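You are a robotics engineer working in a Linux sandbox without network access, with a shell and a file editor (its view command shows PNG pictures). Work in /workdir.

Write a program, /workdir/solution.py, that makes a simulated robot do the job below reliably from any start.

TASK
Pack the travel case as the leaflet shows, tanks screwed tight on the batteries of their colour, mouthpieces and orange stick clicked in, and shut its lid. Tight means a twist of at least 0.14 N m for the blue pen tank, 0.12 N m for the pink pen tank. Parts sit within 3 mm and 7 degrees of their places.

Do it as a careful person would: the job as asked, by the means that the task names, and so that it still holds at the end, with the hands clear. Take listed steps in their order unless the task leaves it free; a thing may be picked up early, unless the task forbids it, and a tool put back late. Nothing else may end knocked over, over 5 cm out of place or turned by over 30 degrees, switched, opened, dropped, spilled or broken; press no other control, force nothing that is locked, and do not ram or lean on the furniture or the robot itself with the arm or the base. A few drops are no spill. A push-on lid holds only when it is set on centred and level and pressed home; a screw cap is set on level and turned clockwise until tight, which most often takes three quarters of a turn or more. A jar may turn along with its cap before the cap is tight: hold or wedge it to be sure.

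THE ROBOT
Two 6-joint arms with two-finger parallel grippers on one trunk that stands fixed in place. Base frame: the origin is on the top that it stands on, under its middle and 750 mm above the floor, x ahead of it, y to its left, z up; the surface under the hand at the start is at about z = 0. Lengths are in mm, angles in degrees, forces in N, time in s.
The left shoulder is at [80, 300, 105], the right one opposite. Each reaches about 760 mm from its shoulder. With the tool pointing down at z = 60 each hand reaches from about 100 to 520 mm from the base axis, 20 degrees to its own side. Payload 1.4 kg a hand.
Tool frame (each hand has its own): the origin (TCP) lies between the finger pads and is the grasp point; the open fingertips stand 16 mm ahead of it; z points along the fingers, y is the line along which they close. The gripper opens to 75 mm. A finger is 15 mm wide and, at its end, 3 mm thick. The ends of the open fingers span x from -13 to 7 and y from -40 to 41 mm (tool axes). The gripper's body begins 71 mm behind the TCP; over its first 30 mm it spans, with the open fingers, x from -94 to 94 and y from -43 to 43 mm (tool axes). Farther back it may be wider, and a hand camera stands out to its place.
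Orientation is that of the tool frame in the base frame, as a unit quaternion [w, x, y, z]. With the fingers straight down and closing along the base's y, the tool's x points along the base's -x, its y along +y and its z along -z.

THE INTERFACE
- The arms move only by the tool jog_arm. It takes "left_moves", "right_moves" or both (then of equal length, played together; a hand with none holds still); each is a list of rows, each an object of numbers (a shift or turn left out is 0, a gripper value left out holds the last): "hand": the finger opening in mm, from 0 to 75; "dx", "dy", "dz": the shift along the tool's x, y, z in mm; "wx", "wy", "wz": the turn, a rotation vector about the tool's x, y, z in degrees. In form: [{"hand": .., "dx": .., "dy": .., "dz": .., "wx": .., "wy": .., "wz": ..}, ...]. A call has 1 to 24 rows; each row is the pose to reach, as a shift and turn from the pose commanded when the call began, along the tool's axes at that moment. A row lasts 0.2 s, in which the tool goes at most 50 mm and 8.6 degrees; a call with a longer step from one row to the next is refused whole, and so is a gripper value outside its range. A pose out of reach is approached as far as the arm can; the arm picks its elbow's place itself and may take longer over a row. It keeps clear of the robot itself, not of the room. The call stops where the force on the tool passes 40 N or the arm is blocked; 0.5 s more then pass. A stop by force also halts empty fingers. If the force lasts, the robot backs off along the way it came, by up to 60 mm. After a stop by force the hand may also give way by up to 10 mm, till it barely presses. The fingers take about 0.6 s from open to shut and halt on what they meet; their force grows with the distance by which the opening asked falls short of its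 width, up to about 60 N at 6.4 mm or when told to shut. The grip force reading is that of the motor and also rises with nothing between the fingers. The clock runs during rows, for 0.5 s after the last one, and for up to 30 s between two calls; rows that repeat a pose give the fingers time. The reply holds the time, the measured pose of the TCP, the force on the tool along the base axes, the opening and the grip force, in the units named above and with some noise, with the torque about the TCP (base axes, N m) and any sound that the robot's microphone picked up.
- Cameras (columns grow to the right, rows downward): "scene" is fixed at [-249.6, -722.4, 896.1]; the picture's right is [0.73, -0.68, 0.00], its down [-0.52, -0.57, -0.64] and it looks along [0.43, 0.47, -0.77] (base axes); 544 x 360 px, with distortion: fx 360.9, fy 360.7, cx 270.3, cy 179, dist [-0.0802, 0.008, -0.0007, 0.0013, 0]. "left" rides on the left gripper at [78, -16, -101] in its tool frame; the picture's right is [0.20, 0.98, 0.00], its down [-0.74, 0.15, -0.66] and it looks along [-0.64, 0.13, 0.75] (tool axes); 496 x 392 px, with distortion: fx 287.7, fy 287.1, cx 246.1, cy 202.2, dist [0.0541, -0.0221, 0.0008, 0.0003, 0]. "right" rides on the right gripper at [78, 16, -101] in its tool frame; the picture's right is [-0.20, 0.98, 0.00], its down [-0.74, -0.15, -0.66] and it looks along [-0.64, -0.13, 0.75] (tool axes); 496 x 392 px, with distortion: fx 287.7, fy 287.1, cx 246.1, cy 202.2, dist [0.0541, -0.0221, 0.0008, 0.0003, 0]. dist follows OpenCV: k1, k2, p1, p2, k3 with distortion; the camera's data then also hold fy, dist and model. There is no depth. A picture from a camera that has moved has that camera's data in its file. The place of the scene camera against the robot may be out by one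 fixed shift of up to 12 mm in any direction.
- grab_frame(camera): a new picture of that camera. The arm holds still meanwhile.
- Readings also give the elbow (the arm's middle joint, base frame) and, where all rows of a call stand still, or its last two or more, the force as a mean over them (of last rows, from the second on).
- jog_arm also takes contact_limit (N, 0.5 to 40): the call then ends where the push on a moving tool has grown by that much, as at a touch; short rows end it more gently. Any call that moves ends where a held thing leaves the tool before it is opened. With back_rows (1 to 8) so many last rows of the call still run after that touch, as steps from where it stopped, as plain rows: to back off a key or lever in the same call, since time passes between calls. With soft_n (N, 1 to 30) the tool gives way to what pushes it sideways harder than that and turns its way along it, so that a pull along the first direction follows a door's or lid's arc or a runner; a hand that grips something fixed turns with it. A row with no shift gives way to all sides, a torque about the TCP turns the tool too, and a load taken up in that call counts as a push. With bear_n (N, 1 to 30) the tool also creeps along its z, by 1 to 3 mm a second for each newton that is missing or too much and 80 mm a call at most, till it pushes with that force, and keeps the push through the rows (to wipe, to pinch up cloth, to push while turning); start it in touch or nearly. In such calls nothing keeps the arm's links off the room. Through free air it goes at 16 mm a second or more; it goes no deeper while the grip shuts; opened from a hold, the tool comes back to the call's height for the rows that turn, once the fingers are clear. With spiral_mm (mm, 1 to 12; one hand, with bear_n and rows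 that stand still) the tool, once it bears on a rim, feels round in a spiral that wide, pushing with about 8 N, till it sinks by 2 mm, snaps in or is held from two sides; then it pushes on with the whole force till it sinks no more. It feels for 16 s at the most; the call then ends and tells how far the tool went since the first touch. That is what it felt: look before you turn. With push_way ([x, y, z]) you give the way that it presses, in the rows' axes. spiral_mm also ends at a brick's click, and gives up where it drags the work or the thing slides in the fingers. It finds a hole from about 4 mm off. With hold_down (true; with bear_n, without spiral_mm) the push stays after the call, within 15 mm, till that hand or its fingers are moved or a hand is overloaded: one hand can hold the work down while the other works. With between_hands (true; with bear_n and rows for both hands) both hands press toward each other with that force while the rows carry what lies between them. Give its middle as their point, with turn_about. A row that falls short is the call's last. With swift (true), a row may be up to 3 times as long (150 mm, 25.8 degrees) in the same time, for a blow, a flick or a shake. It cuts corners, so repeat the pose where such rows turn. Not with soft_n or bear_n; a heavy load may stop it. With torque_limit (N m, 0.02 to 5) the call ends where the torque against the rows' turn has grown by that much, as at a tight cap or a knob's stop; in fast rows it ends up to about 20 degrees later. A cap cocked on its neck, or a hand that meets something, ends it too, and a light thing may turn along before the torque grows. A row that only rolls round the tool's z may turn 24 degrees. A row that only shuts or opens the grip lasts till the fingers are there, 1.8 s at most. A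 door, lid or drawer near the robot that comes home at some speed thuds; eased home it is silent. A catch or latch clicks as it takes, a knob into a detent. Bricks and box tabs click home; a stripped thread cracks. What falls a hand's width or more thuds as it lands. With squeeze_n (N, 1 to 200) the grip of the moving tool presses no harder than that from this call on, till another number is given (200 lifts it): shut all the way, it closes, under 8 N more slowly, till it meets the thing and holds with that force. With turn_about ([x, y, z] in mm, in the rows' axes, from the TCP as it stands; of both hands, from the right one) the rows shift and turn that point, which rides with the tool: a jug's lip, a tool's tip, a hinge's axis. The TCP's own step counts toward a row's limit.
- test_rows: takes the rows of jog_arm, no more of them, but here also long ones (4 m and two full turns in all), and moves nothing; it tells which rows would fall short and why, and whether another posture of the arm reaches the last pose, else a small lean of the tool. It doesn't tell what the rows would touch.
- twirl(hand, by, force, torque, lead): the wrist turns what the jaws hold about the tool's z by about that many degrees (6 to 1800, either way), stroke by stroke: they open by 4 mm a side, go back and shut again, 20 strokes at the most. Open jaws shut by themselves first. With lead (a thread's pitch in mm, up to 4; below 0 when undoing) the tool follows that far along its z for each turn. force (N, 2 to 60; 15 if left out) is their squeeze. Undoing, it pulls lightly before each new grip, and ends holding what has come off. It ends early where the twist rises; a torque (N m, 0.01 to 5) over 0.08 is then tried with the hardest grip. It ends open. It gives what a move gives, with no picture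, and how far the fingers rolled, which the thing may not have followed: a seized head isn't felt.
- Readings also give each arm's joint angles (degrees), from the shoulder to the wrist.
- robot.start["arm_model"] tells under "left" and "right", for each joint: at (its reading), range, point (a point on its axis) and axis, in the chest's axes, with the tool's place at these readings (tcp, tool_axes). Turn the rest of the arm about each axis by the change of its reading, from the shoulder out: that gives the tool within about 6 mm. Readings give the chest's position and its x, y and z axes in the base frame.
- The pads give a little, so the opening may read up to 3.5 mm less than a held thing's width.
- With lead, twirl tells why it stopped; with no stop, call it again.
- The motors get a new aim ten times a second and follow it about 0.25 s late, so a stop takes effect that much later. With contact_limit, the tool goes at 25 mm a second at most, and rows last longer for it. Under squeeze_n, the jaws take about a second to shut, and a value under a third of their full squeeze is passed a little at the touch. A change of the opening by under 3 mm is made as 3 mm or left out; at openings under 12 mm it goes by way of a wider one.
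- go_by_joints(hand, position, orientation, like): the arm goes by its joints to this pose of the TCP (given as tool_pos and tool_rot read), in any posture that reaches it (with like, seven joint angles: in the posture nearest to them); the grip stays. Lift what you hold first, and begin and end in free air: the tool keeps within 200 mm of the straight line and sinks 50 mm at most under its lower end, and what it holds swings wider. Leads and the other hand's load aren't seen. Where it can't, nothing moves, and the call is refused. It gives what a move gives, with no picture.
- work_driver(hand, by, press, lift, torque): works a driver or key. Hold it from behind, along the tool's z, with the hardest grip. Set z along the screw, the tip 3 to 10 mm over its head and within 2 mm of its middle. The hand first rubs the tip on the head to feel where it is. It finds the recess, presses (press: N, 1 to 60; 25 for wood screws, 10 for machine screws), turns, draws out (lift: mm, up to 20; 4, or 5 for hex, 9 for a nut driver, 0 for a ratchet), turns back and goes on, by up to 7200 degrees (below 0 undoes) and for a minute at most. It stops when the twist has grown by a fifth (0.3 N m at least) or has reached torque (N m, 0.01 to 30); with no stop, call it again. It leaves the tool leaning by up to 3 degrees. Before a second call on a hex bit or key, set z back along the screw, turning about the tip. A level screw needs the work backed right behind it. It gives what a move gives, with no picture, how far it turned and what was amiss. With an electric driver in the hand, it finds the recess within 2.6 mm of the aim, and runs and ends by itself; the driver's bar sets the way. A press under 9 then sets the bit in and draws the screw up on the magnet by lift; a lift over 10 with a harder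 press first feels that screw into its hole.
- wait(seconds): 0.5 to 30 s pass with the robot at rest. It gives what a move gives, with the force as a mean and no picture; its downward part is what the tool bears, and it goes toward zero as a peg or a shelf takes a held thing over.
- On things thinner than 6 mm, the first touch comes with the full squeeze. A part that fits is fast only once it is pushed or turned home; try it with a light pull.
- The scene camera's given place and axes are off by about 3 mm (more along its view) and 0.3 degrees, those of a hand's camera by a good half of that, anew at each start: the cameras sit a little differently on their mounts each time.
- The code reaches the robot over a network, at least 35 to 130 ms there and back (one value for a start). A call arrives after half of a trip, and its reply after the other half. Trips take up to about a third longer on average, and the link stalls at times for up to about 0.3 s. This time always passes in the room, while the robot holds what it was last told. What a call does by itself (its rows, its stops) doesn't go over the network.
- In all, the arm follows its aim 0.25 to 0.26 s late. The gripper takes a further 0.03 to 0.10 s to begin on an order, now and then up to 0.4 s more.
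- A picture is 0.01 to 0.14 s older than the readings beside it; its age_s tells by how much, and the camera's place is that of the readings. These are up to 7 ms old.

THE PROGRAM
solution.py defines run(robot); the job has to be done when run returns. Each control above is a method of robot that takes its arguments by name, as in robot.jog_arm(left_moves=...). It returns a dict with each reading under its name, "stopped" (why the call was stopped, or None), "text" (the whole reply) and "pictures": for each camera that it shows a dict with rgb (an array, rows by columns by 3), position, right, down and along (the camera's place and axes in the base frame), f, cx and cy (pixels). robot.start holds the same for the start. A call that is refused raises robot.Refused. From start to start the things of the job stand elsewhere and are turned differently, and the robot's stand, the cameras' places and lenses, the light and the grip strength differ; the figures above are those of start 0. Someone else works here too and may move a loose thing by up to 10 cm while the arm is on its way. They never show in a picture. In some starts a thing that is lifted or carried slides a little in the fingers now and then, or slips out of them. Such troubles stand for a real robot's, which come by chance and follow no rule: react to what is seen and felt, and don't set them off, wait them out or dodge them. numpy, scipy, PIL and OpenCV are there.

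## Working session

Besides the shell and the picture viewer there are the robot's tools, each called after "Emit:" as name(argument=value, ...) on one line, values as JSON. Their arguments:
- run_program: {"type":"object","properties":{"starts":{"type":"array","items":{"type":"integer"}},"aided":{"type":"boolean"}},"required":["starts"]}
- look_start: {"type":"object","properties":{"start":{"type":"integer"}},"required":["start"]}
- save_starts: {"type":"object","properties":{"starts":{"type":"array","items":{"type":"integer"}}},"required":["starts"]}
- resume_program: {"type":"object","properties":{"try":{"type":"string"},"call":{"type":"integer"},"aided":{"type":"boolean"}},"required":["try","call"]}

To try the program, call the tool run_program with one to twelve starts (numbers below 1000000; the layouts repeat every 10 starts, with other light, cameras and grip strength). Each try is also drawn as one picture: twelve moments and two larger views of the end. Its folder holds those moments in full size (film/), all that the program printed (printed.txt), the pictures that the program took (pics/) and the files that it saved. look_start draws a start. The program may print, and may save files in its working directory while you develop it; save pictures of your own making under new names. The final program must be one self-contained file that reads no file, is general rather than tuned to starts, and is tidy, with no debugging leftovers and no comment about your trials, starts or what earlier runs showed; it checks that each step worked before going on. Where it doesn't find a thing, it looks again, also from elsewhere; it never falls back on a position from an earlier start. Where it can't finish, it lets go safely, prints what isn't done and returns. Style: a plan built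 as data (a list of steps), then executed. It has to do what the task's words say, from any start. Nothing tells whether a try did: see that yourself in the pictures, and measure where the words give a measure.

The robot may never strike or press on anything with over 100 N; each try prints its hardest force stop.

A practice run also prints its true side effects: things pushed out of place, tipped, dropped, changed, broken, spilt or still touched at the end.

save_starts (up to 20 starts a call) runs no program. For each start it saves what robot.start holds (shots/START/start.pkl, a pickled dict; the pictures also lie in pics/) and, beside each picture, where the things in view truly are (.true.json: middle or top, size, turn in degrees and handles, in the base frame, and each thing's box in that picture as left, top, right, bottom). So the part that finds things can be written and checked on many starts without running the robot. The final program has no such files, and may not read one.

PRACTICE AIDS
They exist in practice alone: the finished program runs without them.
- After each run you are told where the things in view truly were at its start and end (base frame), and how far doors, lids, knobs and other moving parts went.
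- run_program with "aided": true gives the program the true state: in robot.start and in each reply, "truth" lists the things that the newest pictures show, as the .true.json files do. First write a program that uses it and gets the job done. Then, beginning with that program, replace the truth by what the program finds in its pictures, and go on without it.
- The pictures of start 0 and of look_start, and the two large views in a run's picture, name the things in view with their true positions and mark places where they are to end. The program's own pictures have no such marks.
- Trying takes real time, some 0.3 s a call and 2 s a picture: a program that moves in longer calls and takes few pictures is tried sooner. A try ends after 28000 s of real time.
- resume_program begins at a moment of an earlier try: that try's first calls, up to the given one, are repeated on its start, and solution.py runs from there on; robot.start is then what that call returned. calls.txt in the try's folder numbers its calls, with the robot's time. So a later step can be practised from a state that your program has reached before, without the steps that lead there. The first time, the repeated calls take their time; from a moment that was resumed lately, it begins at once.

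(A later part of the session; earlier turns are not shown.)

```bash
cd /workdir && wc -l src/*.py && cat mk.sh dry.sh && cat exp/e10.py exp/e11.py
```

```text
  159 src/a_kin.py
  163 src/b_vis.py
  170 src/c_shapes.py
  144 src/d_things.py
   58 src/e_search.py
   83 src/f_belief.py
  269 src/g_world.py
  177 src/h_arm.py
  118 src/i_find.py
  275 src/j_hands.py
  171 src/k_job.py
   51 src/x_bot.py
 1838 total
#!/bin/bash
# mk.sh [exp file]: build xl.py (for analysis) and solution.py (experiment)
cat src/[a-w]_*.py src/x_bot.py > xl.py
[ -n "$1" ] && cat xl.py $1 > solution.py
true
#!/bin/bash
# dry.sh pattern starts... : dry runs in scratch folders
p=$1; shift
for i in "$@"; do (mkdir -p /tmp/f$i; cd /tmp/f$i; ln -sf /workdir/{solution.py,truth.pkl,shots} .; python3 /workdir/fake.py $i; grep "$p" trace.txt) > /tmp/f$i.out 2>&1 & 
[ $(jobs -r | wc -l) -ge 2 ] && wait -n; done; wait; for i in "$@"; do cat /tmp/f$i.out | cut -c1-250 | tr '\n' ';'; echo; done

RESUME=None
def experiment(robot):
    c=Packer(robot); robot.world=w=c.world; T=c.things
    if RESUME: load_state(c,RESUME[0])
    c.look_round()
    steps=[(c.screw_tank,'blue'),(c.screw_tank,'pink'),(c.click_mouthpiece,'blue'),(c.click_mouthpiece,'pink'),(c.pack_pen,'pink'),(c.pack_pen,'blue'),(c.pack_car_plug,),(c.click_stick,),(c.pack_wall_plug,)]
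    steps+=[(c.pack_upright,f'coil {k+1}',from_above(15),10.7,COIL_HOLES[k],11) for k in range(4)]
    steps+=[(c.pack_upright,f'{k} refill',from_above(31),14.4,(RING_X,y),16) for k,y in RINGS.items()]
    steps+=[(c.shut_lid,)]
    for k,(f,*a) in enumerate(steps):
        if RESUME and k<RESUME[1]: continue
        trace('=====',k,f.__name__,a[:1]); save_state(c,k); f(*a)

def experiment(robot):
    c=Packer(robot); robot.world=w=c.world; T=c.things
    c.look_round()
    for t in T.values():
        if t.parent not in (None,c.case): t.put('nowhere',np.eye(4))
    c.shut_lid()
```

```bash
cd /workdir && cat src/k_job.py
```

```text
# ---------------------------------------------------------------- the steps of the job

TANK_ON_BATTERY, MOUTHPIECE_ON_TANK, STICK_ON_PLUG = 70.0, 39.0, 36.9
TIGHT = 0.185


def lying(x, y, z):
    return shift(x, y, z) @ spin(Y, 90)


class Packer(Hands):
    def look_round(self):
        self.survey()
        self.case, self.stand = self.things["case"], self.things["pen parts holder"]
        self.fitter = self.nearest(self.world.pose(self.stand)[:3, 3])
        self.packer = self.arms[OTHER[self.fitter.hand]]

    def screw_tank(self, colour):
        world, arm, tank, battery = self.world, self.fitter, self.things[f"{colour} tank"], self.things[f"{colour} battery"]
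        socket = shift(*battery.seat[:2, 3], self.stand.shape.top)
        self.take(arm, tank, from_above(21), 13.8, 40, 20)
        self.insert(arm, tank, battery, shift(z=74), 2.7, spare_turn=180)
        seat = world.pose(battery) @ shift(z=68)
        yaw = yaw_of(inv(seat) @ world.pose(tank))
        arm.follow([seat @ spin(Z, yaw - a) @ inv(tank.local) for a in np.linspace(7.5, 180, 24)], free=False)
        arm.ease()
        self.see(arm, self.stand)
        trace("turned", (inv(world.pose(battery)) @ world.pose(tank))[:3, 3])
        battery.put(arm.hand, tank.local @ shift(z=-TANK_ON_BATTERY - 1.3))
        tank.put(battery, shift(z=TANK_ON_BATTERY + 1.3))
        arm.slide(raised(arm.pose, 20), 5)
        self.see_load(arm.look(), battery)
        self.meet(arm, self.packer, battery, from_the_side(45, 6.5), (0,), (-100, -50, 0, 50, 100))
        self.tighten(arm, battery)
        tank.put(battery, shift(z=TANK_ON_BATTERY))
        self.attach(battery, arm)
        self.withdraw(self.packer, 40, 45)
        self.see_load(arm.look(), battery)
        self.insert(arm, battery, self.stand, socket, 16)
        self.let_go(arm, battery, self.stand, socket @ shift(z=-16), rise=28)

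    def tighten(self, arm, battery):
        """Turn the tank stroke by stroke, while the other hand holds its battery, till the fingers slide at a good twist."""
        world, twists = self.world, [0.0] * 3
        hold = inv(world.pose(battery)) @ arm.pose

        def rolled(angle):
            return world.pose(battery) @ shift(z=hold[2, 3]) @ spin(Z, yaw_of(hold)) @ spin(X, 180) @ spin(Z, angle) @ shift(3)

        angle = 0
        for stroke in range(12):
            arm.grip(26)
            self.see_load(arm.look(), battery)
            arm.follow([rolled(a) for a in np.linspace(angle, -100, 27)[1:]])
            arm.grip(0, 48 if stroke < 8 else 60)
            for angle in (-60, -20, 20, 60, 100):
                if arm.follow([rolled(angle - a) for a in (33, 26, 19, 12, 6, 0, 0, 0)], free=False)["stopped"] or arm.opening < 10:
                    break
                twists.append((world.torque[arm.hand] - world.torque[OTHER[arm.hand]]) @ world.pose(battery)[:3, 2] / 2)
                if min(twists[-3:]) > 0.15 and np.mean(twists[-3:]) > TIGHT:
                    trace("stroke", stroke, twists[-8:])
                    return
        raise Trouble("the tank doesn't come tight")

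    def click_mouthpiece(self, colour):
        arm, part, tank = self.fitter, self.things[f"{colour} mouthpiece"], self.things[f"{colour} tank"]
        self.take(arm, part, from_above(10.5, lean=15), 8.4, 50, 15)
        self.insert(arm, part, tank, shift(z=45), 6, hover=10, click=18)
        self.let_go(arm, part, tank, shift(z=MOUTHPIECE_ON_TANK), rise=14)

    def pack_pen(self, colour):
        battery, seat = self.things[f"{colour} battery"], lying(-99.75, PEN_SLOTS[colour], 19.7)
        self.take(self.fitter, battery, from_above(TANK_ON_BATTERY + 21), 13.8, 40, 20)
        lean = self.lean_for(self.packer, seat, 48, 5.5, ALL_ROUND)
        trace("lean", lean)
        self.meet(self.fitter, self.packer, battery, from_the_side(48 - lean / 6, 5.5, lean=lean), (-60, 0, 60))
        self.withdraw(self.fitter, 32, 50)
        self.see_load(self.packer.look(), battery)
        self.lay(self.packer, battery, seat, range(0, 360, 2), 0)

    def pack_car_plug(self):
        world, part, seat = self.world, self.things["car plug"], lying(0.3, 18, 22)
        grips = [G for way in (-1, 1) for G in from_the_side(24, 2.5, (0, 180), way) if (part.local @ G)[2, 2] < 0]
        self.take(self.packer, part, grips, 18.8, 30, 25, lambda G: [world.pose(self.case) @ raised(seat, 3) @ G])
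        self.lay(self.packer, part, seat, range(0, 360, 2), 3.5)

    def click_stick(self):
        arm, stick, plug = self.fitter, self.things["stick"], self.things["wall plug"]
        self.take(arm, stick, from_above(22, (0, 180)), 9, 50, 20, lambda G: [self.world.pose(plug) @ shift(z=50) @ G])
        self.insert(arm, stick, plug, shift(z=46), 9, (0,), click=28)
        plug.put(arm.hand, stick.local @ shift(z=-STICK_ON_PLUG))
        stick.put(plug, shift(z=STICK_ON_PLUG))
        arm.slide(raised(arm.pose, 25), 5)
        self.see_load(arm.look(), plug)

    def pack_wall_plug(self):
        plug, seat = self.things["wall plug"], lying(-100, 18, 23) @ spin(Z, 90)
        corner = -84.3, 3, 12
        lean = self.lean_for(self.packer, seat, 31, -1, (90, 270), corner)
        trace("lean", lean)
        self.meet(self.fitter, self.packer, plug, from_the_side(31, -1, (90, 270), lean=lean), range(-90, 91, 15))
        self.withdraw(self.fitter, 30, 40)
        self.see_load(self.packer.look(), plug)
        self.lay(self.packer, plug, seat, (0, 180), 1, corner)

    def pack_upright(self, name, grips, width, hole, depth):
        arm, part = self.packer, self.things[name]
        self.take(arm, part, grips, width, 30, 22)
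        self.insert(arm, part, self.case, shift(*hole, FOAM_TOP), depth)
        self.let_go(arm, part, self.case, shift(*hole, FOAM_TOP - depth))

    def lower_lid(self):
        """Take the lid's side wall loosely between the fingers and bring it down till one finger lies under its rim."""
        world, lid, opening = self.world, self.things["lid"], 58

        def fork(angle, side, slope, skew, flip, back=0):
            hinged = Lid.hinged(angle)
            along = apply(spin(Z, skew) @ spin(Y, -side * slope), -side * X)
            across = flip * unit(hinged[:3, 2] - along * (along @ hinged[:3, 2]))
            rim = frame(apply(hinged, (side * 112.5, -148, 0)), np.array([np.cross(across, along), across, along]).T)
            return world.pose(self.case) @ rim @ shift(2, flip * (opening / 2 - 2), 12 - FINGERTIP - back)

        ranked, start = [], LID_OPEN - 4
        for arm in self.arms.values():
            standing = world.clearance(arm.hand, opening, partner=False)
            moving = world.clearance(arm.hand, opening, [lid], partner=False)
            for way in itertools.product((-1, 1), (30, 38, 46, 54), (-40, -20, 0, 20, 40), (-1, 1)):
                joints = [arm.joints(fork(start, *way, 40))] + [arm.joints(fork(a, *way)) for a in (start, 85, 60, 35, 18)]
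                room = min(map(joint_room, joints + [arm.joints(fork(6, *way, back)) for back in (0, 40)]))
                if room > 4:
                    gap = min(standing(joints[0])[0], moving(np.array(joints)).min())
                    ranked.append((min(room, 12) + min(gap, 20) - way[1] / 5 - abs(way[2]) / 5, gap, arm, way, room))
        _, gap, arm, way, room = max(ranked, key=lambda entry: entry[0], default=(0,) * 5)
        trace("lid", gap, arm and arm.hand, way, room, len(ranked))
        if gap < 6:
            raise Trouble("no room to take the lid")
        self.park(self.arms[OTHER[arm.hand]])
        arm.travel(fork(start, *way, 40), opening)
        arm.look()
        arm.slide(fork(start, *way), 6)
        arm.look()
        arm.follow([fork(a, *way) for a in np.r_[np.arange(start, 20, -2.5), np.arange(20, 5.9, -1)]], free=False)
        arm.look()
        outward = world.pose(self.case)[:3, 0] * way[0]
        arm.slide(frame(14 * outward) @ arm.pose, 1, free=False)
        arm.look()
        arm.slide(arm.pose @ shift(z=-40))
        lid.local = Lid.hinged(0)
        self.park(arm)

    def press_lid(self):
        world, arm = self.world, self.packer
        top = world.pose(self.case) @ shift(0, -55, FOAM_TOP + LID_DEPTH)
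        ways = [(0.02 * abs(arm.roll(top @ G)), [raised(top @ G, 30), top @ G]) for lean in (0, 15) for G in from_above(0, lean=lean)]
        above, on = arm.best(ways, 0, checked=1)
        arm.grip(0, 20)
        arm.travel(above)
        arm.slide(on, 4)
        for _ in range(14):
            trace("press", apply(inv(top) @ arm.pose, FINGERTIP * Z), world.force[arm.hand])
            if world.force[arm.hand][2] > 15 or arm.bear(on, 2.5)["stopped"]:
                break
        arm.ease()
        arm.slide(above)
        self.park(arm)

    def shut_lid(self):
        self.lower_lid()
        self.press_lid()
```

```bash
cd /workdir && cat src/h_arm.py src/i_find.py
```

```text
# ---------------------------------------------------------------- moving an arm

class Trouble(Exception):
    """A step didn't go as it should."""


DEAD_BAND = vec(0.16, 0.32, 0.17, 0.26, 0.30, 0.18)


def lead(step):
    """By how much the joints have to be told more than a step, to overcome their friction."""
    more = 0 * step
    for _ in range(8):
        more = DEAD_BAND * np.tanh((step + more) / 0.5)
    return more


class Arm:
    """One arm. Poses given to it are true poses of its tool in the base frame.

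    The robot takes rows from its commanded pose, which it doesn't tell; aim is the estimate of that pose.
    """

    def __init__(self, robot, world, hand):
        self.robot, self.world, self.hand = robot, world, hand
        self.forget_aim()

    @property
    def pose(self):
        return self.world.pose(self.hand)

    @property
    def q(self):
        return self.world.q[self.hand]

    @property
    def opening(self):
        return self.world.opening[self.hand]

    def joints(self, T):
        return self.world.belief.joints(self.hand, T)

    def reachable(self, T):
        q = self.joints(T)
        if joint_room(q) < 0:
            raise Trouble(f"the {self.hand} hand can't reach {np.round(T[:3, 3])}")
        return q

    def forget_aim(self):
        self.aim, self.aim_doubt = self.world.read[self.hand], 6.0

    def learn_aim(self, expected, travelled):
        """After a free move, put part of what the arm missed its mark by down to the estimate of the aim."""
        doubt = self.aim_doubt + 0.05 + (travelled / 200) ** 2 * (1 + self.aim_doubt)
        gain = doubt / (doubt + 1)
        self.aim = self.aim @ twist(gain * twist_of(inv(forward(self.hand, expected)) @ self.world.read[self.hand]))
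        self.aim_doubt = gain

    def call(self, control, **arguments):
        reply = getattr(self.robot, control)(**arguments)
        self.world.note(reply)
        return reply

    def play(self, aims, opening=None, **options):
        """Send commanded poses as rows; gives the last reply."""
        for k in range(0, len(aims), 24):
            rows = [dict(zip(("dx", "dy", "dz", "wx", "wy", "wz"), twist_of(inv(self.aim) @ T).round(4).tolist()))
                    for T in aims[k:k + 24]]
            if opening is not None:
                rows = [dict(row, hand=float(opening)) for row in rows]
            reply = self.call("jog_arm", **{f"{self.hand}_moves": rows}, **options)
            self.aim = aims[k:k + 24][-1]
            if reply["stopped"] or any("reach" in key for key in reply):
                self.forget_aim()
                break
        return reply

    def follow(self, poses, free=True, **options):
        """Go through poses, one a row; free says that nothing is expected to hold the arm back."""
        start, path = self.pose[:3, 3], np.array([self.reachable(T) for T in poses])
        aims = list(forward(self.hand, path + lead(path - np.vstack([[self.q] * 4, path])[:len(path)])))
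        gap = twist_of(inv(self.aim) @ aims[0])
        more = int(max(np.linalg.norm(gap[:3]) / 45, np.linalg.norm(gap[3:]) / 8))
        reply = self.play([blend(self.aim, aims[0], (k + 1) / (more + 1)) for k in range(more)] + aims, **options)
        if free and not reply["stopped"]:
            self.learn_aim(path[-1], np.linalg.norm(self.pose[:3, 3] - start))
        return reply

    def slide(self, T, step=12.0, **options):
        """Go straight to T."""
        here = self.pose
        way = twist_of(inv(here) @ T)
        count = max(1, math.ceil(np.linalg.norm(way[:3]) / step), math.ceil(np.linalg.norm(way[3:]) / 5))
        return self.follow([blend(here, T, (k + 1) / count) for k in range(count)], **options)

    def travel(self, T, opening=None):
        """Go to T by a way that is clear of everything."""
        self.travel_joints(self.reachable(T), opening)

    def travel_joints(self, goal, opening=None, margin=18.0):
        clearance = self.world.clearance(self.hand, max(self.opening, opening or 0))
        path = route(self.q, goal, clearance, margin) if clearance(goal)[0] > -6 else None
        if path is None:
            trace("no way", self.q, goal, clearance(np.linspace(self.q, goal, 12)))
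            raise Trouble(f"no free way for the {self.hand} hand")
        aims, start = [], self.pose[:3, 3]
        corners = [inverse(self.hand, self.aim)] + path[1:-1] + [goal + lead(goal - path[-2])]
        for a, b in zip(corners, corners[1:]):
            way = forward(self.hand, np.linspace(a, b, 41))
            steps = np.array([twist_of(inv(A) @ B) for A, B in zip(way, way[1:])])
            rows = 40 * max(np.linalg.norm(steps[:, :3], axis=1).max() / 38, np.linalg.norm(steps[:, 3:], axis=1).max() / 7.5)
            share = np.r_[0.4, np.ones(math.ceil(rows)), 0.5, 0.2].cumsum()
            aims += list(forward(self.hand, a + np.outer(share / share[-1], b - a)))
        reply = self.play(aims, opening)
        if reply["stopped"] or np.linalg.norm((self.world.read[self.hand] - aims[-1])[:3, 3]) > 15:
            self.forget_aim()
            raise Trouble(f"the {self.hand} hand was held up on its way: {reply['stopped']}")
        self.learn_aim(goal, np.linalg.norm(self.pose[:3, 3] - start))

    def settle(self, T, tip=(0, 0, 0), across=0.5, along=1.0, tries=5):
        """Go on till a point of the tool is where it is at T; gives what is left, across the tool and along it."""
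        for attempt in range(tries + 1):
            miss = apply(T, tip) - apply(self.pose, tip)
            lean = np.linalg.norm(twist_of(inv(self.pose) @ T)[3:])
            left = np.linalg.norm(miss @ T[:3, :2]), miss @ T[:3, 2]
            if attempt == tries or (left[0] < across and abs(left[1]) < along and lean < 1.0):
                return left
            self.slide(T if lean > 0.6 else frame(miss) @ self.pose, 6)

    def bear(self, T, more):
        """Bear down harder by so many mm of command, and steer the tool back over T and to its attitude."""
        miss = (T - self.pose)[:3, 3] * vec(0.7, 0.7, 0) - more * Z
        lean = turn(0.7 * turn_of(T[:3, :3] @ self.pose[:3, :3].T))
        return self.play([frame(self.aim[:3, 3] + miss, lean @ self.aim[:3, :3])])

    def ease(self):
        """Stop pushing on whatever the tool bears on."""
        for _ in range(2):
            self.slide(self.pose, free=False)

    def grip(self, opening, force=200.0):
        """Set the fingers; gives the opening that they come to."""
        self.play([self.aim], opening, squeeze_n=force)
        for _ in range(4):
            before = self.opening
            self.play([self.aim])
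            if abs(self.opening - before) < 0.3:
                break
        return self.opening

    def look(self):
        pic = Picture(self.robot.grab_frame(camera=self.hand)["pictures"][self.hand])
        return View(self.hand, pic, self.q, self.opening)

    def best(self, ways, opening, without=(), loaded=True, least=1.5, partner=False, checked=None):
        """Of (cost, poses) pairs, the poses that are all in reach and clear, with the most room for the least cost."""
        clearance, ranked = self.world.clearance(self.hand, opening, without, loaded, partner), []
        for cost, poses in ways:
            joints = [self.joints(T) for T in poses]
            room = min(joint_room(q) for q in joints)
            if room > 2:
                gaps = clearance(np.array(joints[:checked]))
                if gaps.min() > least:
                    ranked.append((np.minimum(gaps, 20).mean() + min(gaps.min(), 8) + 0.5 * min(room, 15) - cost, poses))
        return max(ranked, key=lambda entry: entry[0])[1] if ranked else None

    def roll(self, T):
        """About how far the wrist is rolled with the tool pointing down at T."""
        return wrap(yaw_of(T) - self.heading(T[:3, 3]) - 180)

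    def heading(self, p):
        return math.degrees(math.atan2(p[1] - 300 * SIDE[self.hand], p[0] - 60))

    def distance(self, p):
        return math.hypot(p[0] - 60, p[1] - 300 * SIDE[self.hand])


# ---------------------------------------------------------------- finding the case and the holders

class Cell:
    """The robot and what it knows of its table."""

    def __init__(self, robot):
        self.robot, self.world = robot, World(robot.start)
        self.things = self.world.things
        self.arms = {hand: Arm(robot, self.world, hand) for hand in SIDE}

    def nearest(self, p):
        return min(self.arms.values(), key=lambda arm: arm.distance(p))

    def lift_blind(self, arm):
        """Rise and draw in from where the hand stands, over whatever may be on the table."""
        here = arm.pose[:3, 3]
        heading = arm.heading(here)
        inward = min(0.0, 300 - arm.distance(here)) * vec(math.cos(math.radians(heading)), math.sin(math.radians(heading)), 0)
        for share, z, pitch in ((0, 175, 10), (0.5, 240, 25), (1, 320, 45)):
            T = pointing((here + share * inward) * vec(1, 1, 0) + max(z, here[2]) * Z, heading, pitch)
            if joint_room(arm.joints(T)) > 0:
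                arm.slide(T, 30)

    def swing(self, arm, heading):
        goal = np.r_[-SIDE[arm.hand] * heading, arm.q[1:]]
        way = np.linspace(inverse(arm.hand, arm.aim), goal, 2 + int(abs(goal[0] - arm.q[0]) / 5))
        arm.play(list(forward(arm.hand, way[1:])))

    def scene_guesses(self, shots):
        """Likely places of each body, from scene pictures patched together where the arms hide them."""
        data, hidden = shots[-1]
        rgb = np.asarray(data["rgb"], np.float32)
        for older, mask in shots[-2::-1]:
            both = (mask + hidden) == 0
            gain = np.median(rgb[both], 0) / np.median(np.asarray(older["rgb"])[both], 0)
            rgb = np.where((hidden > mask)[..., None], older["rgb"] * gain, rgb)
            hidden = np.minimum(hidden, mask)
        pic = Picture(dict(data, rgb=rgb))
        return {body: search(pic, pic.pose, hidden, self.world.spots(body), (230, 0), (300, 800)) for body in self.world.bodies}

    def scene_shot(self, data=None):
        data = data or self.robot.grab_frame(camera="scene")["pictures"]["scene"]
        pic = Picture(data)
        return data, self.world.robot_mask(pic, pic.pose)

    def overlook(self, arm, T, half, distance, margin, roll=None, seed=0):
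        """Take a picture of a level patch (pose T, half sizes) from about that distance, keeping a margin to everything."""
        rng, belief = np.random.default_rng(seed), self.world.belief
        q = rng.uniform((-50, -55, 60, 20, 50, -105), (50, 60, 160, 84, 130, 105), (30000, 6))
        q[:, 0] -= SIDE[arm.hand] * arm.heading(T[:3, 3])
        q = q[(np.abs(q[:, 1:4].sum(1) - 155) < 40) & (q[:, 0] > -130) & (q[:, 0] < 150)]
        cameras = belief.tool(arm.hand, q) @ belief.mount(arm.hand)
        patch = apply(T, [(a * half[0], b * half[1], 20) for a in (-1, -0.35, 0.35, 1) for b in (-1, -0.35, 0.35, 1)])
        sights = patch - cameras[:, None, :3, 3]
        far = np.linalg.norm(sights, axis=2)
        u, v, w = np.moveaxis(sights @ cameras[:, :3, :3], 2, 0)
        shown = (np.abs(u) < 0.75 * w) & (v > -0.62 * w) & (v < (-0.15 + 0.35 * (np.abs(u) < 0.25 * w)) * w)
        merit = shown.mean(1) - 0.8 * np.abs(np.log(far.mean(1) / distance)) - 0.8 * (sights[..., 2] / far).mean(1)
        if roll is not None:
            merit -= np.abs(q[:, 5] - roll) / 120 + np.abs(q[:, 1:4].sum(1) - 180) / 80 + np.abs(q[:, 4] - 90) / 150
        q = q[np.argsort(-merit)[:400]]
        opening = arm.opening if self.world.family(arm.hand) else 75
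        q = q[self.world.clearance(arm.hand, opening)(q) > margin]
        if not len(q):
            raise Trouble(f"the {arm.hand} camera can't get over {np.round(T[:3, 3])}")
        arm.travel_joints(q[0], opening if opening == 75 else None, margin)
        return arm.look()

    def sight(self, view, body, span=130):
        """Pin a body down in a picture: where it is believed to be, or else anywhere near; tells whether it worked."""
        world, belief = self.world, self.world.belief
        fit = world.fit_body(view, body)
        if not (fit.share > 0.42 and fit.count > 15 and fit.surprise < 6):
            before = belief.x.copy(), belief.P.copy()
            belief.put(body, belief.of(body), 60, 30)
            camera, spots = world.camera(view), world.spots(body)
            guesses = search(view.pic, camera, world.hand_mask(view), spots, belief.of(body), (span, span))
            fit = world.fit_body(view, body, [guess[1:] for guess in guesses])
            trace("wide", body.name, fit.share, fit.count, fit.surprise)
            if not (fit.share > 0.42 and fit.count > 60 and fit.surprise < 6):
                belief.x, belief.P = before
                return False
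        fit.take()
        trace("sight", body.name, fit.share, fit.count, fit.surprise, belief.of(body))
        return True

    def survey(self):
        world = self.world
        shots = [self.scene_shot(self.robot.start["pictures"]["scene"])]
        for arm in self.arms.values():
            self.lift_blind(arm)
        for heading in (50, -5):
            for arm in self.arms.values():
                self.swing(arm, heading * SIDE[arm.hand])
            shots.append(self.scene_shot())
        guesses = self.scene_guesses(shots)
        for body in world.bodies:
            trace("guess", body.name, guesses[body][0], guesses[body][1][0])
            world.belief.put(body, guesses[body][0][1:], 12, 3)
        for body in world.bodies:
            p = world.pose(body)[:3, 3]
            for arm in sorted(self.arms.values(), key=lambda arm: arm.distance(p)):
                if arm is self.nearest(p) or arm.distance(p) < 480:
                    for distance, margin, roll in ((300, 50, None), (220, 35, 60), (220, 25, -60)):
                        view = self.overlook(arm, world.pose(body), (90, 65), distance, margin, roll)
                        f = world.fit_fingers(view)
                        trace("fingers", arm.hand, f.share, f.count, world.belief.of(arm.hand)[24:27])
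                        if not self.sight(view, body):
                            raise Trouble(f"{body.name} not seen")
                    self.park(arm)

    def park(self, arm):
        heading = 15 * SIDE[arm.hand]
        T = pointing(vec(60, 300 * SIDE[arm.hand], 290) + apply(spin(Z, heading), 210 * X), heading, 40)
        if np.linalg.norm((T - arm.pose)[:3, 3]) > 20:
            arm.travel(T)
```

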